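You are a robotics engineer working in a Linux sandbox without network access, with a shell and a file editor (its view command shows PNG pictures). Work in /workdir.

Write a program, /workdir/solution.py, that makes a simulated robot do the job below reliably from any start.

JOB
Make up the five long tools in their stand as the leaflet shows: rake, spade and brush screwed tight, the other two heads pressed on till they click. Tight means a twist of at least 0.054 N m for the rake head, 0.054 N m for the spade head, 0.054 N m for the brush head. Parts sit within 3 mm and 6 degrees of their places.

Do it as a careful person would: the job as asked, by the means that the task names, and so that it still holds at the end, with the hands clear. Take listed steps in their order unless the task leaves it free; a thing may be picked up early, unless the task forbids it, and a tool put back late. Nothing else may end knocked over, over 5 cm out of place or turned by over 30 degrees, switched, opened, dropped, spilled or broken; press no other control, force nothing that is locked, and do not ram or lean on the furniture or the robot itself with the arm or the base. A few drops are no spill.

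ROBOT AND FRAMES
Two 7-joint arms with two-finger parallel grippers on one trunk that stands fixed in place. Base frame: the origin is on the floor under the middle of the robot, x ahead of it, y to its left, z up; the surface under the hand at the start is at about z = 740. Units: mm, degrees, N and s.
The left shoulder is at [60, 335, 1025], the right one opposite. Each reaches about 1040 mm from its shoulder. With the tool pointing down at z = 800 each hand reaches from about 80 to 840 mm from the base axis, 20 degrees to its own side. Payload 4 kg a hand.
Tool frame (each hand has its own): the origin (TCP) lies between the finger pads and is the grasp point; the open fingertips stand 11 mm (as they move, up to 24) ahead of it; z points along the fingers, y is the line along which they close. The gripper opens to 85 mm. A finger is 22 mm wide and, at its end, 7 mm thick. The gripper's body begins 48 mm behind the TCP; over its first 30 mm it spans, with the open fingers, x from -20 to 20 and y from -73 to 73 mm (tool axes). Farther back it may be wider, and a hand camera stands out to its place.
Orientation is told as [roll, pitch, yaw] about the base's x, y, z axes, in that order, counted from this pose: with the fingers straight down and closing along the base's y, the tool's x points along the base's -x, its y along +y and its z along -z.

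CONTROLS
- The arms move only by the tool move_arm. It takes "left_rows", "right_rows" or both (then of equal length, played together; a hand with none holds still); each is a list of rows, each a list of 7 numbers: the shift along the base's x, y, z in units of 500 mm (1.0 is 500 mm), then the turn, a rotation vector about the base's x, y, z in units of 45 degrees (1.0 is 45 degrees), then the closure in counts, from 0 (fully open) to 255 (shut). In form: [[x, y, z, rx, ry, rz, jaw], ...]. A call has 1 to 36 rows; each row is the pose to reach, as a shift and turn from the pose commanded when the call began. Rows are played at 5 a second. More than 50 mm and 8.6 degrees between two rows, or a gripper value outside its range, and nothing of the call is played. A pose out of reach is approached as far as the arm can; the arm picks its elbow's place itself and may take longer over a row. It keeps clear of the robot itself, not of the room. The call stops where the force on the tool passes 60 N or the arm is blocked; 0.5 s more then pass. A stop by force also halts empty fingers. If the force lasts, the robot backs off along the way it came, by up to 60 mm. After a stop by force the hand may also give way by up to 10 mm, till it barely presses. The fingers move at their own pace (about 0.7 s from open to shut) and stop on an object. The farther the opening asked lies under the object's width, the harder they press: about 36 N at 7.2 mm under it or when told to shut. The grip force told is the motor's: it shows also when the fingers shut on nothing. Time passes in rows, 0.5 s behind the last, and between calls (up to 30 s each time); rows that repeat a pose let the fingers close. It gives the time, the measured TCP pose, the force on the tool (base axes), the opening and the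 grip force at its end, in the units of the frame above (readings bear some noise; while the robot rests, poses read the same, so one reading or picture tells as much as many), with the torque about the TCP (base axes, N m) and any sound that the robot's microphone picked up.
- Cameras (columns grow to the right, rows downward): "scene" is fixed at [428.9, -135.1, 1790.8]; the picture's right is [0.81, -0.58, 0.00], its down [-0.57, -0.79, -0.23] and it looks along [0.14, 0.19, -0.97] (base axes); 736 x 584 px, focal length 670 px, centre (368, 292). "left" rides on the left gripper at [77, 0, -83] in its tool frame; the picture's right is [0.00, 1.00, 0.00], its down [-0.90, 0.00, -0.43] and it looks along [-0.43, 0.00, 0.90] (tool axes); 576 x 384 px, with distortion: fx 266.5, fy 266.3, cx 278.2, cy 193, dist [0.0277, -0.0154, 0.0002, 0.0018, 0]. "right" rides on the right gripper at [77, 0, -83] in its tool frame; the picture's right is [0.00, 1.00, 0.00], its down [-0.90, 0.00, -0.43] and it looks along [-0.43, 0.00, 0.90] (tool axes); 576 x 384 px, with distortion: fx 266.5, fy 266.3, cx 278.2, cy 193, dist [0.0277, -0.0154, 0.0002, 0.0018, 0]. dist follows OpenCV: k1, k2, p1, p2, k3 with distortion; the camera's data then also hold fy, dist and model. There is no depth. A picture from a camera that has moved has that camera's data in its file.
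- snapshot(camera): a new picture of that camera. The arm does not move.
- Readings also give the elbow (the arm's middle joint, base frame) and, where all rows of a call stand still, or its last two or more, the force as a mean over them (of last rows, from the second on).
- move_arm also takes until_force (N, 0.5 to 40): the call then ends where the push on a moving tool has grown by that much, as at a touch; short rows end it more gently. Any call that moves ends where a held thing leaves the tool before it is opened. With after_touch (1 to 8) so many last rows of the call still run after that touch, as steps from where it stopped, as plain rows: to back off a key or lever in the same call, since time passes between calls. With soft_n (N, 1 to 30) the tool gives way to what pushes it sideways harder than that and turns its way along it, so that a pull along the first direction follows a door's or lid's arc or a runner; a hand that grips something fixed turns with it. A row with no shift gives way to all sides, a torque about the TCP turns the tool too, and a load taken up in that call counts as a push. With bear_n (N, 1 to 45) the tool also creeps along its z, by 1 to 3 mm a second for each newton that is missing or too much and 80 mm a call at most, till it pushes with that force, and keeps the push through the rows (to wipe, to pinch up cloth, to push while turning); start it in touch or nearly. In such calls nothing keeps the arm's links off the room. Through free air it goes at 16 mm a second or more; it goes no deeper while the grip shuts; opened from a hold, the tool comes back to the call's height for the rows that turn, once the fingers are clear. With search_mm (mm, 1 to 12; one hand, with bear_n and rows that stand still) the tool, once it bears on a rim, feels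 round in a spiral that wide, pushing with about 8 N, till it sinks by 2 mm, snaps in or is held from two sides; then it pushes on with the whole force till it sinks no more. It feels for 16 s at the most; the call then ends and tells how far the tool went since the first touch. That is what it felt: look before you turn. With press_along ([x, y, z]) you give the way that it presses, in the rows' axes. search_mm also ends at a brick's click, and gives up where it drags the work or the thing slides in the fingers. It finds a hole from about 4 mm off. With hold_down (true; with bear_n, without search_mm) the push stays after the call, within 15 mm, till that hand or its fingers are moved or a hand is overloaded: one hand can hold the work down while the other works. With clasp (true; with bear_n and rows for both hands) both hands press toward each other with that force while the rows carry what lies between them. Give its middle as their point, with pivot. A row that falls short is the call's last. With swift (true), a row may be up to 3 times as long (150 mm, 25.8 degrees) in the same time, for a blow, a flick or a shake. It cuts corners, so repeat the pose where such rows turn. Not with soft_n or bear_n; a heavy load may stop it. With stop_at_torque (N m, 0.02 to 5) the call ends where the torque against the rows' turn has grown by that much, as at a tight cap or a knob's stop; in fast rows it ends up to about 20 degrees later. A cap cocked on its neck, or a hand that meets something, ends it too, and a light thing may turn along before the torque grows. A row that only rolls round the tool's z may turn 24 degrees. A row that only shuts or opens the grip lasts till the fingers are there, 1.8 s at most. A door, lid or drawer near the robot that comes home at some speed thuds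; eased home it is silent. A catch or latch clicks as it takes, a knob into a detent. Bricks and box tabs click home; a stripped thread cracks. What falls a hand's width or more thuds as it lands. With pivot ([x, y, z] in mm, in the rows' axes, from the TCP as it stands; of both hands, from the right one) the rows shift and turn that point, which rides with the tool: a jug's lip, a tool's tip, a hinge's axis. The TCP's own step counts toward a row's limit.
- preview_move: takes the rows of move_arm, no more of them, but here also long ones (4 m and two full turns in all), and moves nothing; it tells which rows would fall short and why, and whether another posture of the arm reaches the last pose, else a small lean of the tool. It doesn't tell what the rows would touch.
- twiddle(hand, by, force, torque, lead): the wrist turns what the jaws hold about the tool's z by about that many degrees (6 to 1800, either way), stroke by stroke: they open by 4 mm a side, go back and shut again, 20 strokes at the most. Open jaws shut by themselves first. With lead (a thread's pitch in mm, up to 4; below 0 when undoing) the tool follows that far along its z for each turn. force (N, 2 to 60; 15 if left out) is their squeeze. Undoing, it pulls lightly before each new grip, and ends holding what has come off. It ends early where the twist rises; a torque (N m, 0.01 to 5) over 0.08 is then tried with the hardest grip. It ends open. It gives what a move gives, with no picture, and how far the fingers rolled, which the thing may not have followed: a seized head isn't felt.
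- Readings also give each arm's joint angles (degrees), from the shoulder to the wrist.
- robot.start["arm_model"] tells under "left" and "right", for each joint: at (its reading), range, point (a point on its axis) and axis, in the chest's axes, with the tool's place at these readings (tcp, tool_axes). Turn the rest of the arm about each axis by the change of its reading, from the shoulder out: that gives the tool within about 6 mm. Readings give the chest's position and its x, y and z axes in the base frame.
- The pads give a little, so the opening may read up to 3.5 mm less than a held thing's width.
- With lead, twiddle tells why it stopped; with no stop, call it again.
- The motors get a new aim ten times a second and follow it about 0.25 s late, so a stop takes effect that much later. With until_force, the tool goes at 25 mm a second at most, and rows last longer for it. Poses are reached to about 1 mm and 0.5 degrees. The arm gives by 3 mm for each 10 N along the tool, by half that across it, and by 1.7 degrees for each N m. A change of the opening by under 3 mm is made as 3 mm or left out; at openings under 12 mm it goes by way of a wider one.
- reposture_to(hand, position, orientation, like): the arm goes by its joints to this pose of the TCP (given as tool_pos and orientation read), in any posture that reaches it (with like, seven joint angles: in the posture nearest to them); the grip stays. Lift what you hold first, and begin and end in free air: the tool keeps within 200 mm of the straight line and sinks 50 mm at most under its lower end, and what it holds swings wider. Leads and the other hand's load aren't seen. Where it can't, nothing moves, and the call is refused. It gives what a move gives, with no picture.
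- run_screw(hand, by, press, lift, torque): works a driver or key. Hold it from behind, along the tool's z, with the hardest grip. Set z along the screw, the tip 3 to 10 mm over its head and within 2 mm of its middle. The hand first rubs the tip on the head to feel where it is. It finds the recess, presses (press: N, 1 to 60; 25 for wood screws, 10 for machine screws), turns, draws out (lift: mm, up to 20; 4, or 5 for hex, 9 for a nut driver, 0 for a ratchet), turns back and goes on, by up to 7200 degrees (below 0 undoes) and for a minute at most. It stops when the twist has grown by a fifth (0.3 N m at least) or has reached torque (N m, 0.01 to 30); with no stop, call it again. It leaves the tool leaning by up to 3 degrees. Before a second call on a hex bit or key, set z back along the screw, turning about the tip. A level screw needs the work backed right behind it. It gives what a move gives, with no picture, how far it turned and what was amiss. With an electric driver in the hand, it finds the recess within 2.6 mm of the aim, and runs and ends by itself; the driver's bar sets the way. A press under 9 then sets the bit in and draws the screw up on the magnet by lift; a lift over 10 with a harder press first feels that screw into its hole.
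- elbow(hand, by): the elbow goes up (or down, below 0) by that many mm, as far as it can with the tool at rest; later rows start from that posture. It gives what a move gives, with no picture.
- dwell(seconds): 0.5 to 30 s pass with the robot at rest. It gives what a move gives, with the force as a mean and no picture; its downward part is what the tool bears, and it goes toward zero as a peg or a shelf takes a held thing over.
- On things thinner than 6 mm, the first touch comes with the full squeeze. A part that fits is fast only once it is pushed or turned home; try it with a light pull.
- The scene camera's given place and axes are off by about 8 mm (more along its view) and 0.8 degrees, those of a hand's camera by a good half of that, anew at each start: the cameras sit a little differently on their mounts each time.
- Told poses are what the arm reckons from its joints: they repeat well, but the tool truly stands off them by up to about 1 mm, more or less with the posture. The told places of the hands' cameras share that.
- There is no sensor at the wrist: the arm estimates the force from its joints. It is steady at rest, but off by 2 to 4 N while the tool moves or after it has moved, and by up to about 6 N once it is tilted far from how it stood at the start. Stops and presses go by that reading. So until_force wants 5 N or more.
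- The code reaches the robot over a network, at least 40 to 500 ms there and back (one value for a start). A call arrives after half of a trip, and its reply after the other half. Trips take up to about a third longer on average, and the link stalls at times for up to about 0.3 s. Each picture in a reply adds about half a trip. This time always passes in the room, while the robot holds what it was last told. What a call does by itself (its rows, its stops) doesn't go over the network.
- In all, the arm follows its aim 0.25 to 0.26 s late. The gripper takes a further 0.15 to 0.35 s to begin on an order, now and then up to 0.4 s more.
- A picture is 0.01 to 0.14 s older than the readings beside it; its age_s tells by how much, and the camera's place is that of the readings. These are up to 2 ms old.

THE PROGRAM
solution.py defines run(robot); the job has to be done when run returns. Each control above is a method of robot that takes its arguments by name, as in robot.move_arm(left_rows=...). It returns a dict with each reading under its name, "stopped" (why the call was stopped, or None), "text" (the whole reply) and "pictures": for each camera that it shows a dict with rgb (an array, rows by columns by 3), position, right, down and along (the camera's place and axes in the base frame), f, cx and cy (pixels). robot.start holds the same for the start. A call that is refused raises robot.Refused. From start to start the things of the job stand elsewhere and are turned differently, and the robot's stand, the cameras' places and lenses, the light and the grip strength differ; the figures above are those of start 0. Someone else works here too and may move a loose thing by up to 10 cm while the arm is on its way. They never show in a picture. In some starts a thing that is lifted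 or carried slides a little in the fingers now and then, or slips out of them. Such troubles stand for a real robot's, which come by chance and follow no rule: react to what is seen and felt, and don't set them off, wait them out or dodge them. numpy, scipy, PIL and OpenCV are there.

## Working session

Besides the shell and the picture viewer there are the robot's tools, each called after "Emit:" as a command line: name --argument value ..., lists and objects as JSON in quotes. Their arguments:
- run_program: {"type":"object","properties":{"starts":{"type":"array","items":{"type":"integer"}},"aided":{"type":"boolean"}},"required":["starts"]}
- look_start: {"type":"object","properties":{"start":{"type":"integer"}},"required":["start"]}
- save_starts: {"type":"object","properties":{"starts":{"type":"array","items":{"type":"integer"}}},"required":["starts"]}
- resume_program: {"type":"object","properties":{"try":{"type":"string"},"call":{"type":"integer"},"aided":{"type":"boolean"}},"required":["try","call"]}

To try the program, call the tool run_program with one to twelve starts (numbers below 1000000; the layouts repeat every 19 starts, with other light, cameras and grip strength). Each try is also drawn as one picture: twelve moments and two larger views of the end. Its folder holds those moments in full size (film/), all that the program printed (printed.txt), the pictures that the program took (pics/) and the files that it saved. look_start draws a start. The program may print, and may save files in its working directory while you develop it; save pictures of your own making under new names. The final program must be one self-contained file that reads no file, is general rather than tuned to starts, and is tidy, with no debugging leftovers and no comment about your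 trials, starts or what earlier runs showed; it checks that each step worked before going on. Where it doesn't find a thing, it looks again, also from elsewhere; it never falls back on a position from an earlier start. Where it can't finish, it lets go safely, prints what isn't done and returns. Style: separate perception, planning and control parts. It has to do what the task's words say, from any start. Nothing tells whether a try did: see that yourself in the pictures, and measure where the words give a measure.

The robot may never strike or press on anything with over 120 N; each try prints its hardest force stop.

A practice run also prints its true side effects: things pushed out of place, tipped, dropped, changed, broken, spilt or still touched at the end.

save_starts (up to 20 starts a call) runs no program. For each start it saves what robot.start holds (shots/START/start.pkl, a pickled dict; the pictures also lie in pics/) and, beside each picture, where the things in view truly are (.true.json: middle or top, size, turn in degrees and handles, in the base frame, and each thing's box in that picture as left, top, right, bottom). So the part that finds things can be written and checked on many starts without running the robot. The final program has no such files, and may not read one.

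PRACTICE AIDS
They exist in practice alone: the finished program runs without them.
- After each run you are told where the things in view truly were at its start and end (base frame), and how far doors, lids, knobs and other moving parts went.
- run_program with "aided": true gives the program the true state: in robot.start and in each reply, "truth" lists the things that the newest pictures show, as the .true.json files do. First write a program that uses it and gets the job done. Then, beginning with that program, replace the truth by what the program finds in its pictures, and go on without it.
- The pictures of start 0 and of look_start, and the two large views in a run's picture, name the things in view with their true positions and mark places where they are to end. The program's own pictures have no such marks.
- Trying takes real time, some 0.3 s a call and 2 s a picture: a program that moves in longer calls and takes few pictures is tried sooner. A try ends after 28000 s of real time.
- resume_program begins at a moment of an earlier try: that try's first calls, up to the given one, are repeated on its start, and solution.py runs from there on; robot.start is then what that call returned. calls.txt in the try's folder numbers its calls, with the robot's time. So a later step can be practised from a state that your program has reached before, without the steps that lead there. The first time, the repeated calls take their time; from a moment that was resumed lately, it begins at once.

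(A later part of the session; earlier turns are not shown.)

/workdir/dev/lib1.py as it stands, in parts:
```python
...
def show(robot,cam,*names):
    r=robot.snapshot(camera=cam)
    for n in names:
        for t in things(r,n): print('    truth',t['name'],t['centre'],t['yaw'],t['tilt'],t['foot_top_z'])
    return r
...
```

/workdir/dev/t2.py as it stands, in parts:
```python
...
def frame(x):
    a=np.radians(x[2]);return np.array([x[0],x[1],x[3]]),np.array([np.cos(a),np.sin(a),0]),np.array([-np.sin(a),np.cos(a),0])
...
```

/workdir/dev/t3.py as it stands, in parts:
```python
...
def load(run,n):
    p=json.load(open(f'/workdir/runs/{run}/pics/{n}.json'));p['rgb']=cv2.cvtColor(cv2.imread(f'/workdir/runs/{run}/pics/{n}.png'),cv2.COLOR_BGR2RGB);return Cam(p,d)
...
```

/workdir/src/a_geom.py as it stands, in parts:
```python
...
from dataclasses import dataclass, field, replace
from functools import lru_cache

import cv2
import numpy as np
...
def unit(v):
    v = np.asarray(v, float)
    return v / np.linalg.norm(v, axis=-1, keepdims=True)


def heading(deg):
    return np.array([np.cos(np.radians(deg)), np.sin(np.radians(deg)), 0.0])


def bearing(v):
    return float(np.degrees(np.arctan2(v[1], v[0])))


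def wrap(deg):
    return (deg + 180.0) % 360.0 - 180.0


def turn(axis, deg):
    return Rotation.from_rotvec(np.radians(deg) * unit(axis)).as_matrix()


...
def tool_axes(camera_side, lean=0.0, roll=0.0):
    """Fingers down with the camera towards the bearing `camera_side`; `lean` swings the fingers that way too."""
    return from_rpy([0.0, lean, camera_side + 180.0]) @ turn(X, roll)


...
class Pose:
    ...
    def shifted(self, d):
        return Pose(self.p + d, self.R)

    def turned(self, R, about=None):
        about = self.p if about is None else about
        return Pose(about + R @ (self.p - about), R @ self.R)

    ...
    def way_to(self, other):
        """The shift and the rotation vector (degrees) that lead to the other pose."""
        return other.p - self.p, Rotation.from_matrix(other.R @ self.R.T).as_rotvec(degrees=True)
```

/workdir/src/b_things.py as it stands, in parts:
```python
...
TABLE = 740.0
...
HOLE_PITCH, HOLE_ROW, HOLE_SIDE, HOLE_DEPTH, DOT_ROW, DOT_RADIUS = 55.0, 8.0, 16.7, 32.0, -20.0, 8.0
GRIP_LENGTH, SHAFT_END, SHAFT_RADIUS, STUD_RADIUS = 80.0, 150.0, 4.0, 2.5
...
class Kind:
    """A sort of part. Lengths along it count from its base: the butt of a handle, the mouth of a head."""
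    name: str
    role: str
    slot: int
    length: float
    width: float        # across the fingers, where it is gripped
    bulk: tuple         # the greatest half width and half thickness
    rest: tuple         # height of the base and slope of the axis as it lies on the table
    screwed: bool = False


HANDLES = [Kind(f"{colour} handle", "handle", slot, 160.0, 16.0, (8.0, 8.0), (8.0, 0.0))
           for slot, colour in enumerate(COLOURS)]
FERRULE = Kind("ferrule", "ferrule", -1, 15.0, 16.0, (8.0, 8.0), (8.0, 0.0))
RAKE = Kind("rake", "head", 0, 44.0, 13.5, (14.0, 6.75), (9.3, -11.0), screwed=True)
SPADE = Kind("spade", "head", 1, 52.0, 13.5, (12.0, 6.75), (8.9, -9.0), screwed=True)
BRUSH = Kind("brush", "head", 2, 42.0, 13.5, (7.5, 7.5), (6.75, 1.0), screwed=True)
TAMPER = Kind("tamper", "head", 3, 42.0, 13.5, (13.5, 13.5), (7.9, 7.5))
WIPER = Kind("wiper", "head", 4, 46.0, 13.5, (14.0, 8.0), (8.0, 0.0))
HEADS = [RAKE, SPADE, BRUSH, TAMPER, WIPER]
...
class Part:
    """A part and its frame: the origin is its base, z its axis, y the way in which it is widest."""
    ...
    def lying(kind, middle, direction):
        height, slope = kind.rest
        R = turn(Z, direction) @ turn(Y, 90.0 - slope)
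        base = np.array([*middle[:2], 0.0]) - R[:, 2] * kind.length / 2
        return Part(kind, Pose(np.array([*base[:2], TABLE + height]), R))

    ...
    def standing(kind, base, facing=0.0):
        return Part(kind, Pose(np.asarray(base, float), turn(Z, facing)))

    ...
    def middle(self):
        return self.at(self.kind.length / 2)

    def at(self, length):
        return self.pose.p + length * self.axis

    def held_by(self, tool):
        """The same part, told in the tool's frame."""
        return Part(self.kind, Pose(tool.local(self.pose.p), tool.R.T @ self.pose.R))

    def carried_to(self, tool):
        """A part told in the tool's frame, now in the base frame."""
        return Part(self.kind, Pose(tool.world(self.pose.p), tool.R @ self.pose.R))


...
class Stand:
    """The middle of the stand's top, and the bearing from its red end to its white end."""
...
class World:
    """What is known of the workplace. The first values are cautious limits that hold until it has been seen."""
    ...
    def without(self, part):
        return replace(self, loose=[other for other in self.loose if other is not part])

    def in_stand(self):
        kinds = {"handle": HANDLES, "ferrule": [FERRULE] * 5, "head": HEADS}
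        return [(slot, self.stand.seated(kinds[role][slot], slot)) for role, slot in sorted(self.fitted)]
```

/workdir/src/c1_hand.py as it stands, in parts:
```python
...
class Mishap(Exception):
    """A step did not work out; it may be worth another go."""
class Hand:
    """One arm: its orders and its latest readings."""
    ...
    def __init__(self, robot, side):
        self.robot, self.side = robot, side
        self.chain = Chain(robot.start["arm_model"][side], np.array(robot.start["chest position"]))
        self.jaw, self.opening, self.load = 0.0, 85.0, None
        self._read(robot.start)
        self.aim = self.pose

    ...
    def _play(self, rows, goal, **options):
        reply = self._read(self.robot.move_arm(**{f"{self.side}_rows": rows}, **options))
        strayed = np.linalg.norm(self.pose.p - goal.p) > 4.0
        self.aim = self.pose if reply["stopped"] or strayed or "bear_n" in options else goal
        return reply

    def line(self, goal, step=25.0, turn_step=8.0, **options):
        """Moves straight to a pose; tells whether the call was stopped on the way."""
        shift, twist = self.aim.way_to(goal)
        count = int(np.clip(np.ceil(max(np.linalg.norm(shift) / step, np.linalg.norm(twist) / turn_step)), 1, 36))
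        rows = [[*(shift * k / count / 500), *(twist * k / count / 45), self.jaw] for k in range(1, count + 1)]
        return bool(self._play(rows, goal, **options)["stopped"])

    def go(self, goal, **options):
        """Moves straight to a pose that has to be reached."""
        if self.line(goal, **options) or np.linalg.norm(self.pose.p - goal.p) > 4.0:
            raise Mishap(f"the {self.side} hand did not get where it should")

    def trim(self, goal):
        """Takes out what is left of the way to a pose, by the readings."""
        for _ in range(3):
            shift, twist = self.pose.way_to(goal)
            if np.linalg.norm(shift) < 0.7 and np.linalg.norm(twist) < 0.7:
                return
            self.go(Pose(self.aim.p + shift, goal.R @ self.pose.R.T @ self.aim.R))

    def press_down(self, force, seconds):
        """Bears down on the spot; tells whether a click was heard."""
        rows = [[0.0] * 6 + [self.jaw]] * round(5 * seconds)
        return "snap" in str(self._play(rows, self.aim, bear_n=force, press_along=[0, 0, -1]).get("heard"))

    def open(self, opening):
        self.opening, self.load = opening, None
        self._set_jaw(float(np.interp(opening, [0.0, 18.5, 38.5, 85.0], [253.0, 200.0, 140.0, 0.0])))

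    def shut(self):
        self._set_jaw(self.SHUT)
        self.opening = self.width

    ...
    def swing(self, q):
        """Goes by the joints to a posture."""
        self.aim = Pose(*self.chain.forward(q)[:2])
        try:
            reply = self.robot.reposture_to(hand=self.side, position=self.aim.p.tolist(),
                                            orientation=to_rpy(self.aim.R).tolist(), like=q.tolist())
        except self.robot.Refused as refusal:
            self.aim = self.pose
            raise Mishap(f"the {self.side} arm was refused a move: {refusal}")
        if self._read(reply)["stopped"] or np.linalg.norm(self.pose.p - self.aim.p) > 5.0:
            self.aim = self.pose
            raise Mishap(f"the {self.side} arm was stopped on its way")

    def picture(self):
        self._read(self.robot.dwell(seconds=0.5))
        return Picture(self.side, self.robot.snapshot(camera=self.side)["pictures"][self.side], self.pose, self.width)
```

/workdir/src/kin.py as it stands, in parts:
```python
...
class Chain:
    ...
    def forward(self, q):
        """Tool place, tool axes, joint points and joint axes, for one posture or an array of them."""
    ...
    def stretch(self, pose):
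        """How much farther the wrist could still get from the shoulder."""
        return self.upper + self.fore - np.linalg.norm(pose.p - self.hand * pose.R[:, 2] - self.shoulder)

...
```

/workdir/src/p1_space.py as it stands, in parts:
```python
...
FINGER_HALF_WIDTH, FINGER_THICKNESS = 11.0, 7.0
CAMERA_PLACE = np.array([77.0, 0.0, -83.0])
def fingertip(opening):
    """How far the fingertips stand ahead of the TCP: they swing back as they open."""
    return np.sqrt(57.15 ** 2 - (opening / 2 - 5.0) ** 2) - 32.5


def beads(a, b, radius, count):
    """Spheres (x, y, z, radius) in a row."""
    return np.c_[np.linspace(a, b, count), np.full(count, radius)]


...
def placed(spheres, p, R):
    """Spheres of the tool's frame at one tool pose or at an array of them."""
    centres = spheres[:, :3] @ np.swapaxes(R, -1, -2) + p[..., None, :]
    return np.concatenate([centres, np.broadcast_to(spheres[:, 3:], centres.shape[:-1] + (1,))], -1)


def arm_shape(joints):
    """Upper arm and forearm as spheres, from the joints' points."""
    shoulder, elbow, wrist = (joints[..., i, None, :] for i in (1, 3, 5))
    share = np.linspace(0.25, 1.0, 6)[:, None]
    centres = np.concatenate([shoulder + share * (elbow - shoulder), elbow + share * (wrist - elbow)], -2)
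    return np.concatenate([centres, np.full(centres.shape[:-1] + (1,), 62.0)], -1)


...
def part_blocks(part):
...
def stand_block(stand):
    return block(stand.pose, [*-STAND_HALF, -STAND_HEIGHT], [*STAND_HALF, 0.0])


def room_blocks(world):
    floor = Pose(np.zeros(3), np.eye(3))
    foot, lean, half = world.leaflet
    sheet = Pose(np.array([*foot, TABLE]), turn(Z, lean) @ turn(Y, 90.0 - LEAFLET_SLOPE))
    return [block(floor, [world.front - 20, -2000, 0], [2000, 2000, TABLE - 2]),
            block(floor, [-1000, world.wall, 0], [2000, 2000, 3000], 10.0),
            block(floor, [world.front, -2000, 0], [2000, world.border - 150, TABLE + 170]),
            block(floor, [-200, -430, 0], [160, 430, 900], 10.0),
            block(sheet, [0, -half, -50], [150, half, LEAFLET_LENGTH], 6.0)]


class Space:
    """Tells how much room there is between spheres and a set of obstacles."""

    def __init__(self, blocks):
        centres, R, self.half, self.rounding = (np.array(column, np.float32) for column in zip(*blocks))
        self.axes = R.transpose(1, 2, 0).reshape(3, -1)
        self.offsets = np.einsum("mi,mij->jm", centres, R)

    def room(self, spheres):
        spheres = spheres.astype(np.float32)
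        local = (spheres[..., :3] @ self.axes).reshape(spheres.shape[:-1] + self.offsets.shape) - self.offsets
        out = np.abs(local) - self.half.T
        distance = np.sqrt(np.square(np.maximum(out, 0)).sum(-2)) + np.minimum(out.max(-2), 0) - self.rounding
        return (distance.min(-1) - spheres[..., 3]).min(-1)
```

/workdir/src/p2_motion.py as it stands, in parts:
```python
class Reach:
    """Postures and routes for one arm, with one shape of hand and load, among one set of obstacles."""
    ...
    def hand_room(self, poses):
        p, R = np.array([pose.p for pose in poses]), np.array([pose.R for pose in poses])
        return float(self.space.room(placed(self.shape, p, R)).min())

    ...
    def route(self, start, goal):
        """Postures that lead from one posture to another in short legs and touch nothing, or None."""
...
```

```bash
cd /workdir/src && python - <<'E'
import re
s=open('b_things.py').read()
s=s.replace('''    width: float        # across the fingers, where it is gripped
''','''    width: float        # across the fingers, where it is gripped
    hold: float         # how far along it the fingers may reach
''')
s=s.replace('160.0, 16.0, (8.0','160.0, 16.0, 77.0, (8.0').replace('15.0, 16.0, (8.0','15.0, 16.0, 19.0, (8.0')
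s=s.replace('44.0, 13.5, (','44.0, 13.5, 15.5, (').replace('52.0, 13.5, (','52.0, 13.5, 15.5, (')
s=s.replace('"head", 2, 42.0, 13.5, (','"head", 2, 40.0, 13.5, 15.5, (').replace('"head", 3, 42.0, 13.5, (','"head", 3, 42.0, 13.5, 11.5, (').replace('46.0, 13.5, (','46.0, 13.5, 13.5, (')
open('b_things.py','w').write(s)
s=open('p1_space.py').read()
s=s.replace('[2000, 2000, TABLE - 2]','[2000, 2000, TABLE - 8]')
s=s.replace('''class Space:''','''def obstacles(world):
    blocks = room_blocks(world) + [b for part in world.loose for b in part_blocks(part)]
    if world.stand is not None:
        blocks += [stand_block(world.stand)] + [b for _, part in world.in_stand() for b in part_blocks(part)]
    return blocks


def arm_blocks(chain, q):
    """An arm at rest, as an obstacle for the other one."""
    p, R, joints, _ = chain.forward(q)
    hand = np.r_[beads([0, 0, -20], [0, 0, -20], 75, 1), beads([25, 0, -100], [0, 0, -260], 85, 3)]
    return [(ball[:3], np.eye(3), np.zeros(3), ball[3]) for ball in np.r_[placed(hand, p, R), arm_shape(joints)[2:]]]


class Space:''')
open('p1_space.py','w').write(s)
E
cat > p3_plans.py <<'E'


# ======================================================================================================
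# Planning: looks, grasps, and the ways into the stand
# ======================================================================================================

CAMERA_AXIS = unit([-0.43, 0.0, 0.90])
STRAIGHT_DOWN = 25.5    # the lean at which a hand's camera looks straight down
TABLE_GAP = 1.5         # left between the fingers and the table


def look_pose(target, distance, camera_side=0.0, lean=STRAIGHT_DOWN):
    R = tool_axes(camera_side, lean)
    return Pose(target - R @ (distance * CAMERA_AXIS + CAMERA_PLACE), R)


def between(a, b, count):
    return [Pose(a.p + share * (b.p - a.p), a.R) for share in np.linspace(0.0, 1.0, count)]


@dataclass(frozen=True, eq=False)
class Grasp:
    """Where the fingers shut on a part, how wide they come, and how the part then sits in the tool's frame."""
    pose: Pose
    opening: float
    held: Part
    style: tuple
    cost: float

    @property
    def hover(self):
        return self.pose.shifted(-90.0 * self.pose.R[:, 2])

    @property
    def lifted(self):
        return self.pose.shifted(45.0 * Z)


def grasp_of(part, style, cost=0.0):
    """The style is the bearing of the camera from a lying part's tip or a standing part's face, the lean, the
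    angle by which the fingers will swing the part into line, and the room between fingers and part."""
    side, lean, askew, play = style
    kind, sin, cos = part.kind, np.sin(np.radians(lean)), np.cos(np.radians(lean))
    tip_height = TABLE_GAP + FINGER_HALF_WIDTH * abs(sin)
    if part.upright:
        facing = bearing(part.pose.R[:, 0]) + side
        part = Part.standing(kind, part.pose.p, facing)
        tip = part.pose.p + heading(facing) * FINGER_HALF_WIDTH * cos * np.sign(lean)
    else:
        direction = bearing(part.axis) + askew
        part, facing = Part.lying(kind, part.middle, direction), direction + side
        rise, slant = part.at(7)[2] - TABLE - tip_height, sin * np.cos(np.radians(side))
        edge = min((FINGER_HALF_WIDTH - rise * slant) / cos, rise * cos / slant if slant > 0.01 else np.inf)
        tip = part.at(kind.hold) - heading(direction) * edge
    R = tool_axes(facing, lean)
    pose = Pose(np.array([*tip[:2], TABLE + tip_height]) - R[:, 2] * fingertip(kind.width), R)
    return Grasp(pose, kind.width + 2 * play, part.held_by(pose), style, cost)


def fitting_grasps(part):
    """Grasps with which a part can go straight into the stand, the best first."""
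    if part.upright:
        styles = [((side, lean, 0.0, 7.0), abs(lean - 38.0))
                  for lean in (38.0, 46.0, 54.0, 33.0) for side in np.arange(0.0, 360.0, 15.0)]
        styles = styles if part.kind is FERRULE else []
    else:
        styles = [((0.0, lean, 0.0, play), abs(lean + 12.0) + 4 * (6.0 - play))
                  for lean in (-12.0, -5.0, -19.0) for play in (6.0, 4.0)]
    return sorted((grasp_of(part, *style) for style in styles), key=lambda grasp: grasp.cost)


def moving_grasps(part):
    """Grasps that only have to bring a part to a better spot on the table."""
    leans = (12.0, -12.0, 25.0, 38.0, 52.0)
    if part.upright:
        styles = [((side, lean, 0.0, play), abs(lean) / 4 + 4 * (7.0 - play))
                  for lean in leans for side in np.arange(0.0, 360.0, 20.0) for play in (7.0, 4.0)]
    else:
        styles = [((side, lean, askew, play), abs(lean) / 4 + abs(askew) + 2 * (11.0 - play))
                  for lean in leans for side in (0.0, 180.0) for askew in (0.0, 15.0, -15.0, 30.0, -30.0)
                  for play in (11.0, 6.0)]
    return sorted((grasp_of(part, *style) for style in styles), key=lambda grasp: grasp.cost)


def carrying(held, goal):
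    """The tool pose that brings a held part to where `goal` is."""
    R = goal.pose.R @ held.pose.R.T
    return Pose(goal.pose.p - R @ held.pose.p, R)


@dataclass(frozen=True, eq=False)
class Fitting:
    """The tool poses of a part's way into the stand."""
    home: Pose
    drop: float         # how far above its home the part is clear of the stand and the handle
    away: np.ndarray    # the level way back from the stand

    @property
    def above(self):
        return self.home.shifted(self.drop * Z)

    @property
    def sighting(self):
        return self.above.shifted(20.0 * Z + 45.0 * self.away)

    @property
    def withdrawn(self):
        return self.home.shifted(60.0 * self.away + 15.0 * Z)


def fitting_of(held, seated, swing=0.0):
    seated = Part(seated.kind, seated.pose.turned(turn(Z, swing)))
    drop = {"handle": HOLE_DEPTH, "ferrule": HANDLES[0].length - GRIP_LENGTH, "head": 10.0}[seated.kind.role]
    return Fitting(carrying(held, seated), drop + 6.0, -seated.pose.R[:, 0])


class Planner:
    """Plans for one arm in the world as it is known, while the other arm rests."""

    def __init__(self, chain, q, world, others=()):
        self.chain, self.q, self.world, self.others = chain, q, world, list(others)

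    def reach(self, opening, load=None, world=None):
        return Reach(self.chain, obstacles(world or self.world) + self.others, opening, load)

    def look(self, poses, opening, load=None):
        """Postures for those of the poses that are free and in reach."""
        reach = self.reach(opening, load)
        for pose in poses:
            if self.chain.stretch(pose) > 10.0 and reach.hand_room([pose]) > 15.0:
                yield from (q for _, q in reach.postures([pose], self.q)[:2])

    def pick(self, part, grasp):
        """(cost, posture) over the part for a grasp, or None."""
        poses = [grasp.hover, grasp.pose, grasp.lifted]
        if min(self.chain.stretch(pose) for pose in poses) < 10.0:
            return None
        reach = self.reach(grasp.opening, world=self.world.without(part))
        room = reach.hand_room(between(grasp.hover, grasp.pose, 7) + between(grasp.pose, grasp.lifted, 4))
        postures = reach.postures(poses, self.q) if room > 2.5 else []
        return (grasp.cost + postures[0][0] + 5 * max(8.0 - room, 0.0), postures[0][1]) if postures else None

    def fit(self, held, slot):
        """(cost, fitting, postures) for bringing a held part into the stand, or None."""
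        kind, world = held.kind, self.world
        reach = self.reach(kind.width + 14.0, world=replace(world, fitted={f for f in world.fitted if f[1] != slot}))
        found = []
        for swing in (0.0, 15.0, -15.0, 30.0, -30.0) if kind in (FERRULE, BRUSH, TAMPER) else (0.0,):
            fitting = fitting_of(held, world.stand.seated(kind, slot), swing)
            poses = [fitting.sighting, fitting.above, fitting.home, fitting.withdrawn]
            postures = reach.postures(poses, self.q) if reach.hand_room(poses) > 5.0 else []
            if postures:
                found.append((postures[0][0] + abs(swing), fitting, [q for _, q in postures]))
                if found[-1][0] < 45.0:
                    break
        return min(found, key=lambda plan: plan[0], default=None)

    def pick_and_fit(self, part, slot):
        """(cost, grasp, posture) for the best grasp that takes a part straight into the stand, or None."""
        best, fits = None, {}
        for grasp in fitting_grasps(part):
            if best is not None and grasp.cost > best[0] - 15.0:
                break
            pick, lean = self.pick(part, grasp), grasp.style[1]
            if pick is not None and lean not in fits:
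                fits[lean] = self.fit(grasp.held, slot)
            if pick is not None and fits[lean] is not None and (best is None or pick[0] < best[0]):
                best = (pick[0], grasp, pick[1], fits[lean][0])
        return None if best is None else (best[0] + best[3], best[1], best[2])

    def pick_to_move(self, part):
        """(cost, grasp, posture) for the best grasp that gets a part off its spot, or None."""
        best = None
        for grasp in moving_grasps(part):
            if best is not None and grasp.cost > best[0] - 15.0:
                break
            pick = self.pick(part, grasp)
            if pick is not None and (best is None or pick[0] < best[0]):
                best = (pick[0], grasp, pick[1])
        return best

    def put_down(self, grasp, suits):
        """Yields (part, grasp, posture) for free spots where the part that a grasp took can be let go."""
        world, part = self.world, grasp.held.carried_to(grasp.pose)
        reach, space = self.reach(grasp.opening), Space(obstacles(world)[1:])
        spots = np.array([[x, y, part.middle[2]] for x in np.arange(world.front + 60.0, 760.0, 30.0)
                          for y in np.arange(world.border + 50.0, world.wall - 80.0, 30.0)])
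        spots = spots[spots[:, 0] > world.front + 30.0 + part.kind.length / 2]
        room = space.room(np.c_[spots, np.full(len(spots), part.kind.length / 2)][:, None])
        awkward = np.linalg.norm(spots[:, :2] - [540.0, 0.6 * self.chain.shoulder[1]], axis=1) - 3 * room.clip(0, 60)
        for spot in spots[np.argsort(np.where(room > 15.0, awkward, np.inf))[:min(25, (room > 15.0).sum())]]:
            for direction in (0.0, 45.0, -45.0, 90.0, -90.0, 135.0, -135.0, 180.0):
                spin_by = turn(Z, direction - bearing(part.pose.R[:, 0] if part.upright else part.axis))
                moved = replace(grasp, pose=grasp.pose.turned(spin_by, part.middle).shifted(spot - part.middle))
                poses, there = [moved.lifted, moved.pose, moved.hover], moved.held.carried_to(moved.pose)
                postures = reach.postures(poses, self.q) if reach.hand_room(poses) > 8.0 else []
                if postures and suits(there):
                    yield there, moved, postures[0][1]

    def screwing(self, head, base):
        """(cost, tool poses, postures) of the widest clockwise stroke round a head on its stud, or None."""
        world = replace(self.world, fitted={f for f in self.world.fitted if f[1] != head.slot})
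        reach = self.reach(SCREW_OPENING, world=world)
        poses = []
        for swing in np.arange(50.0, -51.0, -5.0):
            R = tool_axes(world.stand.inward + swing, 78.0)
            poses.append(Pose(base + 2.0 * Z - R[:, 2] * (fingertip(head.width) - 7.0), R))
        free = [reach.hand_room([pose]) > 6.0 and self.chain.stretch(pose) > 10.0 for pose in poses]
        spans = [(a, b) for a in range(len(poses)) for b in range(a + 6, len(poses)) if all(free[a:b + 1])]
        for a, b in sorted(spans, key=lambda span: span[0] - span[1]):
            if (b - a) % 2 == 0:
                start = poses[(a + b) // 2]
                entry = start.shifted(-50.0 * start.R[:, 2])
                postures = reach.postures([entry, start, poses[a], start, poses[b]], self.q)
                if postures:
                    return postures[0][0] - 5.0 * (b - a), poses[a:b + 1], [q for _, q in postures]
        return None
E
sed -i 's/^TABLE_GAP = 1.5 .*/&\nSCREW_OPENING = 22.0/' p3_plans.py
cat > ../dev/build.py <<'E'
import sys
order=['a_geom','b_things','s1_picture','s2_stand','s3_room','s4_parts','p1_space','kin','p2_motion','p3_plans','c1_hand','c2_job']
import os
def source(tails=()):
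    s=''.join(open(f'/workdir/src/{n}.py').read() for n in order if os.path.exists(f'/workdir/src/{n}.py'))
    for t in tails: s+='\n\n'+open(f'/workdir/dev/{t}.py').read()
    return s
if __name__=='__main__':
    s=source(sys.argv[1:]); compile(s,'solution.py','exec'); open('/workdir/solution.py','w').write(s)
    open('/workdir/dev/sol.py','w').write(source())
    print(len(s.splitlines()),'lines')
E
cat > ../dev/truthw.py <<'E'
def kind_named(name):
    for k in HANDLES + HEADS + [FERRULE]:
        if k.name.split()[0] == name.split()[0]:
            return k


def true_part(t):
    kind = kind_named(t["name"])
    c = np.array(t["centre"], float)
    if t["tilt"] < 30 or (kind is FERRULE and t["tilt"] > 150):
        if kind is FERRULE and c[2] < 750: c[2] = 747.5
        return Part.standing(kind, c - Z * kind.length / 2)
    return Part.lying(kind, c, t["yaw"] + (90 if kind.role == "handle" else -90))


def true_stand(things):
    for t in things:
        if t["name"] == "tool stand":
            return Stand(np.array([*t["centre"][:2], 782.0]), t["yaw"])


def true_loose(things):
    return [true_part(t) for t in things if kind_named(t["name"]) and t["centre"][2] < 765]
E
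cd ../dev; python build.py; cat > t6.py <<'E'
from sol import *
import json,pickle,time,sys
exec(open('/workdir/dev/truthw.py').read())
for s in range(19):
    st=pickle.load(open(f'/workdir/shots/{s}/start.pkl','rb'))
    th={}
    for c in ('scene','left','right'):
        for t in json.load(open(f'/workdir/shots/{s}/pics/000_{c}.true.json'))['things']: th[(t['name'],tuple(t['centre']))]=t
    th=list(th.values())
    if s==0: print([t for t in th if not kind_named(t['name'])])
    print(s,[ (t['name'],t['centre'],t['size'],t['yaw'],t['tilt']) for t in th if not kind_named(t['name']) and t['name']!='tool stand'], len(true_loose(th)))
E
python t6.py; grep -h -o "leaflet[^}]*}" /workdir/runs/*/printed.txt | head -3
```

```text
791 lines
[{'name': 'tool stand', 'centre': [697.0, -33.0, 761.0], 'size': [294.0, 80.0, 42.0], 'yaw': -96.0, 'tilt': 0, 'foot_top_z': [740.0, 782.0], 'box': [303, 221, 508, 292]}]
0 [] 15
1 [] 15
2 [] 15
3 [] 15
4 [] 15
5 [] 15
6 [] 15
7 [] 15
8 [] 15
9 [] 15
10 [] 15
11 [] 15
12 [] 15
13 [] 15
14 [] 15
15 [] 15
16 [] 15
17 [] 15
18 [] 15
```

```bash
cd /workdir; grep -l -i leaflet runs/*/printed.txt shots/*/pics/*.json | head; python - <<'E'
import pickle
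L=pickle.load(open('/workdir/runs/005_start0/log.pkl','rb'))
seen=set()
for t,c,r in L:
    for x in r.get('truth',[]):
        if x['name'] not in seen:
            seen.add(x['name']); print(x)
E
ls runs/*/ | head -60
```

```text
runs/007_start0/printed.txt
{'name': 'tool stand', 'centre': [697.0, -33.0, 761.0], 'size': [294.0, 80.0, 42.0], 'yaw': -96.0, 'tilt': 0, 'foot_top_z': [740.0, 782.0]}
{'name': 'red tool handle', 'centre': [540.0, -37.0, 748.0], 'size': [16.0, 16.0, 160.0], 'yaw': -94.0, 'tilt': 90, 'foot_top_z': [740.0, 756.0]}
{'name': 'ferrule', 'centre': [721.0, 176.0, 747.0], 'size': [16.0, 16.0, 15.0], 'yaw': -27.0, 'tilt': 0, 'foot_top_z': [740.0, 755.0]}
{'name': 'yellow tool handle', 'centre': [529.0, 101.0, 748.0], 'size': [16.0, 16.0, 160.0], 'yaw': -86.0, 'tilt': 90, 'foot_top_z': [740.0, 756.0]}
{'name': 'green tool handle', 'centre': [520.0, -84.0, 748.0], 'size': [16.0, 16.0, 160.0], 'yaw': -92.0, 'tilt': 90, 'foot_top_z': [740.0, 756.0]}
{'name': 'blue tool handle', 'centre': [533.0, 58.0, 748.0], 'size': [16.0, 16.0, 160.0], 'yaw': -85.0, 'tilt': 90, 'foot_top_z': [740.0, 756.0]}
{'name': 'white tool handle', 'centre': [545.0, 0.0, 748.0], 'size': [16.0, 16.0, 160.0], 'yaw': -90.0, 'tilt': 90, 'foot_top_z': [740.0, 756.0]}
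{'name': 'rake head', 'centre': [797.0, -1.0, 745.0], 'size': [28.0, 14.0, 44.0], 'yaw': 146.0, 'tilt': 101, 'foot_top_z': [734.0, 756.0]}
{'name': 'spade head', 'centre': [652.0, -228.0, 745.0], 'size': [24.0, 14.0, 52.0], 'yaw': 94.0, 'tilt': 99, 'foot_top_z': [734.0, 756.0]}
{'name': 'brush head', 'centre': [572.0, -188.0, 747.0], 'size': [15.0, 15.0, 40.0], 'yaw': 147.0, 'tilt': 89, 'foot_top_z': [738.0, 756.0]}
{'name': 'tamper head', 'centre': [689.0, -328.0, 751.0], 'size': [27.0, 27.0, 42.0], 'yaw': 179.0, 'tilt': 83, 'foot_top_z': [735.0, 768.0]}
{'name': 'wiper head', 'centre': [544.0, -318.0, 748.0], 'size': [28.0, 16.0, 46.0], 'yaw': 98.0, 'tilt': 90, 'foot_top_z': [740.0, 756.0]}
{'name': 'leaflet', 'centre': [962.0, 49.0, 873.0], 'size': [420.0, 193.0, 265.0], 'yaw': -94.0, 'tilt': 0, 'foot_top_z': [740.0, 1005.0]}
{'name': 'riser pipe', 'centre': [760.0, -550.0, 824.0], 'size': [12.0, 12.0, 158.0], 'yaw': -90.0, 'tilt': 0, 'foot_top_z': [745.0, 902.0]}
runs/002_start13/:
pics

runs/003_start0/:
calls.txt
film
film.png
pics
printed.txt
solution.py

runs/004_start0/:
calls.txt
film
film.png
pics
printed.txt
solution.py

runs/005_start0/:
calls.txt
film
film.png
log.pkl
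pics
printed.txt
solution.py

runs/006_start0/:
calls.txt
film
film.png
pics
printed.txt
solution.py

runs/007_start0/:
calls.txt
film
film.png
pics
printed.txt
solution.py

runs/008_start0/:
calls.txt
film
film.png
pics
printed.txt
solution.py

runs/009_start0/:
calls.txt
film
film.png
pics
printed.txt
solution.py
```

```bash
cd /workdir/src && cat > s1_picture.py <<'E'


# ======================================================================================================
# Perception: pictures
# ======================================================================================================

class Picture:
    """A picture of a hand's camera. `fix` corrects the camera's told place (mm) and axes (degrees)."""

    def __init__(self, data, tool, opening, fix):
        self.rgb, self.tool, self.opening = np.asarray(data["rgb"], np.float32), tool, opening
        self.matrix = np.array([[data["f"], 0, data["cx"]], [0, data.get("fy", data["f"]), data["cy"]], [0, 0, 1.0]])
        self.lens = np.array(data.get("dist", np.zeros(5)), float)
        axes = Rotation.from_matrix(np.array([data["right"], data["down"], data["along"]]).T).as_matrix()
        self.told = Pose(np.array(data["position"], float), axes)
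        self.correct(fix)

    def correct(self, fix):
        self.eye = Pose(self.told.world(fix[:3]), self.told.R @ Rotation.from_rotvec(fix[3:], True).as_matrix())
        return self
E
python - <<'E'
s=open('/workdir/src/c1_hand.py').read()
s=s.replace('''        self.jaw, self.opening, self.load = 0.0, 85.0, None
''','''        self.jaw, self.opening, self.load, self.camera_fix = 0.0, 85.0, None, np.zeros(6)
''')
s=s.replace('''        return Picture(self.side, self.robot.snapshot(camera=self.side)["pictures"][self.side], self.pose, self.width)''','''        data = self.robot.snapshot(camera=self.side)["pictures"][self.side]
        return Picture(data, self.pose, self.width, self.camera_fix)''')
s=s.replace('''    def trim(self, goal):''','''    def stroke(self, poses):
        """Shuts, goes through the poses, and stays shut at the last one."""
        rows = [[0.0] * 6 + [self.SHUT]]
        self.jaw = self.SHUT
        return self.follow(poses, rows)

    def follow(self, poses, rows=()):
        ways = [self.aim.way_to(pose) for pose in poses]
        rows = [*rows, *([*(shift / 500), *(twist / 45), self.jaw] for shift, twist in ways)]
        if self._play(rows, poses[-1])["stopped"] or np.linalg.norm(self.pose.p - poses[-1].p) > 5.0:
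            raise Mishap(f"the {self.side} hand did not get where it should")

    def trim(self, goal):''')
s=s.replace('''        """Goes by the joints to a posture."""
''','''        """Goes by the joints to a posture; tells whether the robot agreed to."""
''').replace('''        except self.robot.Refused as refusal:
            self.aim = self.pose
            raise Mishap(f"the {self.side} arm was refused a move: {refusal}")
''','''        except self.robot.Refused:
            self.aim = self.pose
            return False
''').replace('''            raise Mishap(f"the {self.side} arm was stopped on its way")
''','''            raise Mishap(f"the {self.side} arm was stopped on its way")
        return True
''')
open('/workdir/src/c1_hand.py','w').write(s)
s=open('/workdir/src/a_geom.py').read()
s=s.replace('from functools import lru_cache\n','from functools import lru_cache\nfrom itertools import islice\n')
open('/workdir/src/a_geom.py','w').write(s)
E
cat > c2_job.py <<'E'


# ======================================================================================================
# Control: the job
# ======================================================================================================

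class Job:
    def __init__(self, robot):
        self.hands = self.left, self.right = Hand(robot, "left"), Hand(robot, "right")
        self.world, self.busy, self.rests = World(), None, {}
        for hand in self.hands:
            poses = [Pose(np.array([400.0, hand.chain.shoulder[1] * share, 1170.0]), tool_axes(0.0, STRAIGHT_DOWN))
                     for share in (0.95, 0.8)]
            self.rests[hand] = next(Planner(hand.chain, hand.q, self.world).look(poses, 85.0))

    # ---- getting about

    def other(self, hand):
        return self.left if hand is self.right else self.right

    def planner(self, hand, world=None):
        other = self.other(hand)
        return Planner(hand.chain, hand.q, world or self.world, arm_blocks(other.chain, self.rests[other]))

    def travel(self, hand, postures):
        """Goes through free air to the first of the postures to which there is a way."""
        other = self.other(hand)
        if self.busy is other:
            self.park(other)
        self.busy = hand
        reach = Reach(hand.chain, obstacles(self.world) + arm_blocks(other.chain, other.q), hand.opening, hand.load)
        for q in islice(postures, 6):
            legs = reach.route(hand.q, q)
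            if legs is not None and all(hand.swing(leg) for leg in legs):
                return
        raise Mishap(f"the {hand.side} arm found no way")

    def park(self, hand):
        self.busy = None
        self.travel(hand, [self.rests[hand]])
        self.busy = None

    def look(self, hand, poses):
        self.travel(hand, self.planner(hand).look(poses, hand.opening, hand.load))
        return hand.picture()

    # ---- finding things

    def survey(self):
        for hand in self.hands:
            self.park(hand)
        views = {}
        for hand, sign in zip(self.hands, (1.0, -1.0)):
            spots = [(540.0, 270.0 * sign), (730.0, 270.0 * sign), (730.0 if sign > 0 else 540.0, 20.0)]
            views[hand] = [self.look(hand, [look_pose(np.array([x, y, TABLE]), 350.0, 0.0, lean)
                                            for lean in (STRAIGHT_DOWN, 33.0, 40.0)]) for x, y in spots]
        everything = views[self.left] + views[self.right]
        self.world.stand = find_stand(everything)
        self.world = find_limits(everything, self.world)
        for hand in self.hands[::-1]:
            stand = self.world.stand
            close = [self.look(hand, [look_pose(stand.top, 210.0 + back, stand.inward + side * share, lean)
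                                      for back in (0.0, 40.0) for share in (1.0, 0.7, 0.4)])
                     for side, lean in ((-55.0, 35.0), (0.0, 68.0), (55.0, 35.0))]
            hand.camera_fix, self.world.stand = calibrate(views[hand] + close, stand)
            for picture in views[hand]:
                picture.correct(hand.camera_fix)
        self.world = find_limits(everything, self.world)
        self.world.loose = find_parts(everything, self.world)

    # ---- taking and putting down

    def best(self, plan_with):
        """The cheapest of the two hands' plans, as (hand, grasp, posture), or None."""
        plans = [(plan_with(hand), hand) for hand in self.hands]
        plans = [(plan[0] + 10.0 * (hand is not self.busy), hand, *plan[1:]) for plan, hand in plans if plan]
        return min(plans, key=lambda plan: plan[0])[1:] if plans else None

    def pick(self, part, hand, grasp, posture):
        """Has a close look at a part and lifts it; returns the grasp as it was made."""
        self.travel(hand, [posture])
        hand.open(85.0)
        seen = refit_loose(hand.picture(), part, self.world)
        if seen is None:
            raise Mishap(f"the {part.kind.name} is not where it was")
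        self.world.loose = self.world.without(part).loose + [seen]
        grasp = grasp_of(seen, grasp.style)
        if self.planner(hand).pick(seen, grasp) is None:
            raise Mishap(f"the {part.kind.name} lies otherwise than planned for")
        hand.open(grasp.opening)
        near = grasp.pose.shifted(-22.0 * grasp.pose.R[:, 2])
        hand.go(grasp.hover)
        hand.go(near, step=15.0)
        hand.trim(near)
        if hand.line(hand.aim.shifted(grasp.pose.p - near.p), step=5.0, until_force=9.0):
            hand.go(grasp.hover)
            raise Mishap(f"the fingers met something at the {part.kind.name}")
        hand.shut()
        if hand.width < part.kind.width - 4.0:
            hand.open(grasp.opening)
            hand.go(grasp.hover)
            raise Mishap(f"the fingers missed the {part.kind.name}")
        self.world = self.world.without(seen)
        hand.load = grasp.held
        hand.go(grasp.lifted, step=12.0)
        return grasp

    def move_aside(self, part, suits):
        plan = self.best(lambda hand: self.planner(hand).pick_to_move(part))
        if plan is None:
            raise Mishap(f"no hand can get at the {part.kind.name}")
        hand, grasp = plan[0], self.pick(part, *plan)
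        self.put_down(hand, grasp, suits)

    def put_down(self, hand, grasp, suits):
        for there, moved, posture in islice(self.planner(hand).put_down(grasp, suits), 3):
            self.travel(hand, [posture])
            hand.go(moved.pose.shifted(10.0 * Z), step=12.0)
            hand.line(moved.pose, step=3.0, until_force=8.0)
            hand.open(moved.opening)
            self.world.loose.append(there)
            hand.go(moved.hover, step=15.0)
            return
        raise Mishap("no free spot")

    def fits_from(self, part, slot, world):
        world = replace(world, loose=[p for p in world.without(part).loose] + [part])
        return any(self.planner(hand, world).pick_and_fit(part, slot) for hand in self.hands)

    def clear_the_way(self):
        """Brings out the parts that could not be fitted from where they are once the handles stand."""
        for part in [part for part in self.world.loose if part.kind.role != "handle"]:
            def suits(there):
                later = replace(self.world, loose=[p for p in self.world.loose if p.kind.role != "handle"],
                                fitted={("handle", slot) for slot in SLOTS})
                return self.fits_from(there, 2 if part.kind is FERRULE else part.kind.slot, later)
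            if not suits(part):
                self.move_aside(part, suits)

    # ---- fitting

    def fit(self, kind, slot):
        hole = self.world.stand.hole(slot)
        parts = sorted((p for p in self.world.loose if p.kind is kind), key=lambda p: np.linalg.norm(p.middle - hole))
        for part in parts:
            plan = self.best(lambda hand: self.planner(hand).pick_and_fit(part, slot))
            if plan is not None:
                break
        else:
            raise Mishap(f"no plan for the {kind.name}")
        hand, grasp = plan[0], self.pick(part, *plan)
        _, fitting, postures = self.planner(hand).fit(hand.load, slot)
        self.travel(hand, postures)
        picture = hand.picture()
        self.world.stand = refit_stand(picture, self.world.stand)
        hand.load = refit_held(picture, hand.load)
        seated = self.world.stand.seated(kind, slot)
        if kind.role != "handle":
            stud = find_stud(picture, self.world.stand, slot)
            seated = Part(kind, seated.pose.shifted((stud - seated.pose.p) * [1, 1, 0]))
        fitting = fitting_of(hand.load, seated, wrap(bearing(-fitting.away) - self.world.stand.inward))
        self.lower(hand, kind, fitting)
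        if kind.role == "head" and not kind.screwed:
            if not (hand.press_down(16.0, 1.5) or hand.press_down(23.0, 2.0)):
                print("no click")
        base = hand.load.carried_to(hand.pose).pose.p
        hand.open(kind.width + 10.0)
        self.world.fitted.add((kind.role, slot))
        hand.go(hand.aim.shifted(fitting.withdrawn.p - fitting.home.p), step=15.0)
        if kind.screwed:
            self.screw(kind, np.array([*base[:2], seated.pose.p[2]]))
        self.inspect(hand, kind, slot)

    def lower(self, hand, kind, fitting):
        """Feels the part down into or onto its place."""
        short = {"handle": 4.0, "ferrule": 4.0, "head": 5.5 if kind.screwed else 7.5}[kind.role]
        across = np.cross(Z, fitting.away)
        hand.go(fitting.above.shifted(10.0 * Z), step=15.0)
        for back, aside in ((0, 0), (1, 0), (-1, 0), (0, 1), (0, -1), (2, 0), (-2, 0)):
            offset = (1.8 if kind is FERRULE else 3.0) * (back * fitting.away + aside * across)
            above = fitting.above.shifted(offset)
            hand.go(above, step=10.0)
            hand.trim(above)
            if kind is FERRULE:
                hand.line(hand.aim.shifted(-24.0 * Z), step=3.0, until_force=8.0)
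                if hand.pose.p[2] < above.p[2] - 20.0:
                    hand.line(fitting_home_over(hand, self.world, fitting), step=5.0, until_force=8.0)
            else:
                hand.line(hand.aim.shifted(-(fitting.drop + 2.0) * Z), step=3.0, until_force=8.0)
            print("   lowered", kind.name, back, aside, (hand.pose.p - fitting.home.p).round(1))
            if hand.pose.p[2] < fitting.home.p[2] + short:
                return
            hand.go(hand.aim.shifted((above.p[2] - hand.aim.p[2]) * Z), step=10.0)
        raise Mishap(f"the {kind.name} did not go in")

    def screw(self, head, base):
        plans = [(self.planner(hand).screwing(head, base), hand) for hand in self.hands]
        (_, arc, postures), hand = min((p for p in plans if p[0]), key=lambda p: p[0][0] + 30 * (p[1] is not self.busy))
        middle = len(arc) // 2
        self.travel(hand, postures)
        hand.open(SCREW_OPENING)
        hand.go(arc[middle], step=12.0)
        hand.follow(arc[middle::-1])
        stroke = 5.0 * (len(arc) - 1)
        print("  screw", head.name, hand.side, "stroke", stroke)
        for n in range(int(1800 / stroke)):
            hand.stroke(arc[1:])
            log_stroke(hand, head, n)
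            hand.open(SCREW_OPENING)
            hand.follow(arc[-2::-1])
        hand.follow(arc[1:middle + 1])
        hand.go(arc[middle].shifted(-60.0 * arc[middle].R[:, 2]), step=15.0)

    def inspect(self, hand, kind, slot):
        stand = self.world.stand
        target = stand.hole(slot) + 70.0 * Z
        hand.open(85.0)
        picture = self.look(hand, [look_pose(target, distance, stand.inward, lean)
                                   for distance in (230.0, 260.0) for lean in (70.0, 60.0, 80.0)])
        self.world.stand = refit_stand(picture, stand)

    def run(self):
        self.survey()
        self.clear_the_way()
        for kind, slot in [*zip(HANDLES, SLOTS), *zip([FERRULE] * 5, SLOTS), *zip(HEADS, SLOTS)]:
            self.fit(kind, slot)
        for hand in self.hands:
            self.park(hand)


def fitting_home_over(hand, world, fitting):
    return hand.aim.shifted((fitting.home.p[2] - hand.aim.p[2]) * Z)


def run(robot):
    Job(robot).run()
E
cat > ../dev/logtail.py <<'E'
import pickle, sys, time, traceback, json
exec(open('/workdir/dev/truthw.py').read()) if False else None
LOG, STATE = [], {}
_T0 = time.process_time()


def _picture(self):
    self._read(self.robot.dwell(seconds=0.5))
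    reply = self.robot.snapshot(camera=self.side)
    data = reply["pictures"][self.side]
    pic = Picture(data, self.pose, self.width, self.camera_fix)
    pic.truth = reply.get("truth", [])
    f = sys._getframe(1)
    tag = f.f_code.co_name
    if tag == "look":
        tag = sys._getframe(2).f_code.co_name
        if tag.startswith("<"): tag = sys._getframe(3).f_code.co_name
    job = STATE["job"]
    def dump(part): return None if part is None else (part.kind.name, part.pose.p, part.pose.R)
    w = job.world
    LOG.append(dict(tag=tag, side=self.side, data={k: v for k, v in data.items() if k != "rgb"}, p=self.pose.p, R=self.pose.R,
                    width=self.width, truth=pic.truth, fix=self.camera_fix, load=dump(self.load), task=STATE.get("task"),
                    part=dump(f.f_locals.get("part")) if isinstance(f.f_locals.get("part"), Part) else None,
                    loose=[dump(p) for p in w.loose], fitted=set(w.fitted),
                    stand=None if w.stand is None else (w.stand.top, w.stand.yaw), limits=(w.front, w.wall, w.border, w.leaflet)))
    pic.index = len(LOG) - 1
    return pic


Hand.picture = _picture
_read0 = Hand._read


def _read(self, reply):
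    STATE["t"] = reply.get("time_s", STATE.get("t"))
    STATE["reply"] = reply
    if reply.get("heard"): print("      heard", reply["heard"], "at", STATE["t"])
    return _read0(self, reply)


Hand._read = _read


def traced(cls, name, show=lambda *a: ""):
    f = getattr(cls, name)
    def g(self, *a, **k):
        print(f"[{STATE.get('t')} s, cpu {time.process_time() - _T0:.0f}, pic {len(LOG)}] {name} {show(*a)}")
        if name == "fit": STATE["task"] = (a[0].name, a[1])
        return f(self, *a, **k)
    setattr(cls, name, g)


traced(Job, "fit", lambda kind, slot: f"{kind.name} {slot}")
traced(Job, "pick", lambda part, hand, grasp, *a: f"{part.kind.name} {part.middle.round()} {hand.side} {np.round(grasp.style).tolist()}")
traced(Job, "move_aside", lambda part, *a: part.kind.name)
traced(Job, "screw", lambda head, *a: head.name)
traced(Job, "survey")
_swing0 = Hand.swing


def _swing(self, q):
    ok = _swing0(self, q)
    if not ok: print("      refused", self.side, self.q.round(), q.round())
    elif np.abs(self.q - q).max() > 12: print("      other posture", self.side, self.q.round(), q.round())
    return ok


Hand.swing = _swing
_init0 = Job.__init__


def _init(self, robot):
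    STATE["job"] = self
    _init0(self, robot)


Job.__init__ = _init
_run0 = run


def run(robot):
    try:
        _run0(robot)
    except Exception:
        traceback.print_exc(file=sys.stdout)
    finally:
        print(f"end at {STATE.get('t')} s, cpu {time.process_time() - _T0:.0f}, {len(LOG)} pictures")
        pickle.dump(LOG, open("log.pkl", "wb"))
E
cat > ../dev/aided.py <<'E'
def _things(pictures):
    return list({(t["name"], tuple(t["centre"])): t for p in pictures for t in p.truth}.values())


def find_stand(pictures):
    return true_stand(_things(pictures))


def refit_stand(picture, stand):
    return true_stand(picture.truth) or stand


def calibrate(pictures, stand):
    return np.zeros(6), stand


def find_limits(pictures, world):
    th = _things(pictures)
    lf = [t for t in th if t["name"] == "leaflet"][0]
    lean = wrap(2 * (lf["yaw"] + 90)) / 2
    loose = true_loose(th)
    return replace(world, front=min(p.middle[0] for p in loose) - 40, wall=max(490, world.stand.top[1] + 480),
                   border=world.stand.top[1] - 320, leaflet=((np.array(lf["centre"]) - 97 * heading(lean))[:2], lean, 215.0))


def find_parts(pictures, world):
    return true_loose(_things(pictures))


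def refit_loose(picture, part, world):
    c = [p for p in true_loose(picture.truth) if p.kind is part.kind]
    if not c: return None
    p = min(c, key=lambda p: np.linalg.norm(p.middle - part.middle))
    if np.linalg.norm(p.middle - part.middle) > 3: print("      MOVED", part.kind.name, part.middle.round(), p.middle.round())
    return p


def refit_held(picture, held):
    want = held.carried_to(picture.tool)
    c = [t for t in picture.truth if kind_named(t["name"]) is held.kind]
    if c:
        t = min(c, key=lambda t: np.linalg.norm(t["centre"] - want.middle))
        print("      in hand: off", (t["centre"] - want.middle).round(1), "tilt", t["tilt"], "width", picture.opening)
    else:
        print("      in hand: not seen; width", picture.opening)
    return held


def find_stud(picture, stand, slot):
    t = [t for t in picture.truth if kind_named(t["name"]) is HANDLES[slot]][0]
    hole = stand.hole(slot)
    off = (np.array(t["centre"]) - hole) * [1, 1, 0]
    print("      stud: centre off", off.round(1), "tilt", t["tilt"])
    return hole + off * (128 / 48 if t["tilt"] > 0.6 else 1) + 128 * Z


def log_stroke(hand, head, n):
    r = STATE["reply"]
    s = hand.side
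    t = [x for x in hand.robot.snapshot(camera=s)["truth"] if kind_named(x["name"]) is head] if n % 2 == 0 else []
    if n % 2 == 0: LOG.append(dict(tag="stroke"))
    print("     ", n, r[f"{s}_torque"], r[f"{s}_wrist_force"], r[f"{s}_gripper_width"], [(x["centre"], x["yaw"], x["tilt"]) for x in t])
E
cd ../dev; python build.py truthw aided logtail
```

```text
1241 lines
```

Emit:
run_program --starts '[0]' --aided true

```text
start 0: the program ran to its end; ended at 417 s after 221 calls; force stops 0; side effects: none; picture: runs/019_start0/film.png
truly, at the start (base frame, mm): tool stand middle [697.0, -33.0, 761.0], turned -96.0 degrees; red tool handle middle [540.0, -37.0, 748.0], turned -94.0 degrees; ferrule middle [721.0, 176.0, 747.0], turned -27.0 degrees; yellow tool handle middle [529.0, 101.0, 748.0], turned -86.0 degrees; ferrule middle [782.0, 318.0, 747.0], turned -53.0 degrees; green tool handle middle [520.0, -84.0, 748.0], turned -92.0 degrees; ferrule middle [431.0, 9.0, 747.0], turned -123.0 degrees; blue tool handle middle [533.0, 58.0, 748.0], turned -85.0 degrees; ferrule middle [622.0, 143.0, 747.0], turned -64.0 degrees; white tool handle middle [545.0, 0.0, 748.0], turned -90.0 degrees; ferrule middle [553.0, 227.0, 747.0], turned 42.0 degrees; rake head middle [797.0, -1.0, 745.0], turned 146.0 degrees; spade head middle [652.0, -228.0, 745.0], turned 94.0 degrees; brush head middle [572.0, -188.0, 747.0], turned 147.0 degrees; tamper head middle [689.0, -328.0, 751.0], turned 179.0 degrees; wiper head middle [544.0, -318.0, 748.0], turned 98.0 degrees
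truly, at the end (base frame, mm): tool stand middle [697.0, -33.0, 761.0], turned -96.0 degrees; red tool handle middle [716.0, 76.0, 830.0], turned -96.0 degrees; ferrule middle [721.0, 176.0, 747.0], turned -27.0 degrees; yellow tool handle middle [710.0, 20.0, 830.0], turned -96.0 degrees; ferrule middle [782.0, 318.0, 747.0], turned -53.0 degrees; green tool handle middle [705.0, -34.0, 830.0], turned -96.0 degrees; ferrule middle [431.0, 9.0, 747.0], turned -123.0 degrees; blue tool handle middle [699.0, -89.0, 830.0], turned -96.0 degrees; ferrule middle [622.0, 143.0, 747.0], turned -64.0 degrees; white tool handle middle [530.0, 59.0, 748.0], turned -81.0 degrees; ferrule middle [553.0, 227.0, 747.0], turned 42.0 degrees; rake head middle [483.0, -243.0, 745.0], turned 87.0 degrees; spade head middle [652.0, -228.0, 745.0], turned 94.0 degrees; brush head middle [572.0, -188.0, 747.0], turned 147.0 degrees; tamper head middle [689.0, -328.0, 751.0], turned 179.0 degrees; wiper head middle [544.0, -318.0, 748.0], turned 98.0 degrees
[0.0 s, cpu 0, pic 0] survey 
[132.2 s, cpu 2, pic 12] move_aside rake
[132.2 s, cpu 2, pic 12] pick rake [797.  -1. 745.] right [0.0, 25.0, 15.0, 6.0]
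[180.7 s, cpu 3, pic 13] fit red handle 0
[180.7 s, cpu 3, pic 13] pick red handle [540. -37. 748.] right [0.0, -12.0, 0.0, 4.0]
      in hand: off [-0.6 -0.3  0.3] tilt 0 width 16.1
   lowered red handle 0 0 [ 0.3 -0.  -0.3]
[231.5 s, cpu 4, pic 16] fit yellow handle 1
[231.5 s, cpu 4, pic 16] pick yellow handle [529. 101. 748.] right [0.0, -12.0, 0.0, 6.0]
      in hand: off [ 0.1  0.3 -0.9] tilt 0 width 16.1
   lowered yellow handle 0 0 [-0.4 -0.1 29.9]
   lowered yellow handle 1 0 [-1.6 -0.5  0.5]
[291.5 s, cpu 5, pic 19] fit green handle 2
[291.5 s, cpu 5, pic 19] pick green handle [520. -84. 748.] right [0.0, -12.0, 0.0, 6.0]
      in hand: off [-0.7  0.5  1.1] tilt 0 width 16.1
   lowered green handle 0 0 [ 0.4 -0.  -0.9]
[341.3 s, cpu 5, pic 22] fit blue handle 3
[341.3 s, cpu 5, pic 22] pick blue handle [533.  58. 748.] right [0.0, -12.0, 0.0, 6.0]
      in hand: off [-0.6 -0.4  0.7] tilt 1 width 16.1
   lowered blue handle 0 0 [-0.2  0.1 -0.3]
[394.5 s, cpu 6, pic 25] fit white handle 4
[394.5 s, cpu 6, pic 25] pick white handle [545.   0. 748.] right [0.0, -12.0, 0.0, 6.0]
Traceback (most recent call last):
  File "solution.py", line 1236, in run
    _run0(robot)
    ~~~~~^^^^^^^
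  File "solution.py", line 1062, in run
    Job(robot).run()
    ~~~~~~~~~~~~~~^^
  File "solution.py", line 1052, in run
    self.fit(kind, slot)
    ~~~~~~~~^^^^^^^^^^^^
  File "solution.py", line 1202, in g
    return f(self, *a, **k)
  File "solution.py", line 977, in fit
    hand, grasp = plan[0], self.pick(part, *plan)
                           ~~~~~~~~~^^^^^^^^^^^^^
  File "solution.py", line 1202, in g
    return f(self, *a, **k)
  File "solution.py", line 928, in pick
    raise Mishap(f"the fingers missed the {part.kind.name}")
<run_path>.Mishap: the fingers missed the white handle
end at 417.3 s, cpu 6, 26 pictures
```

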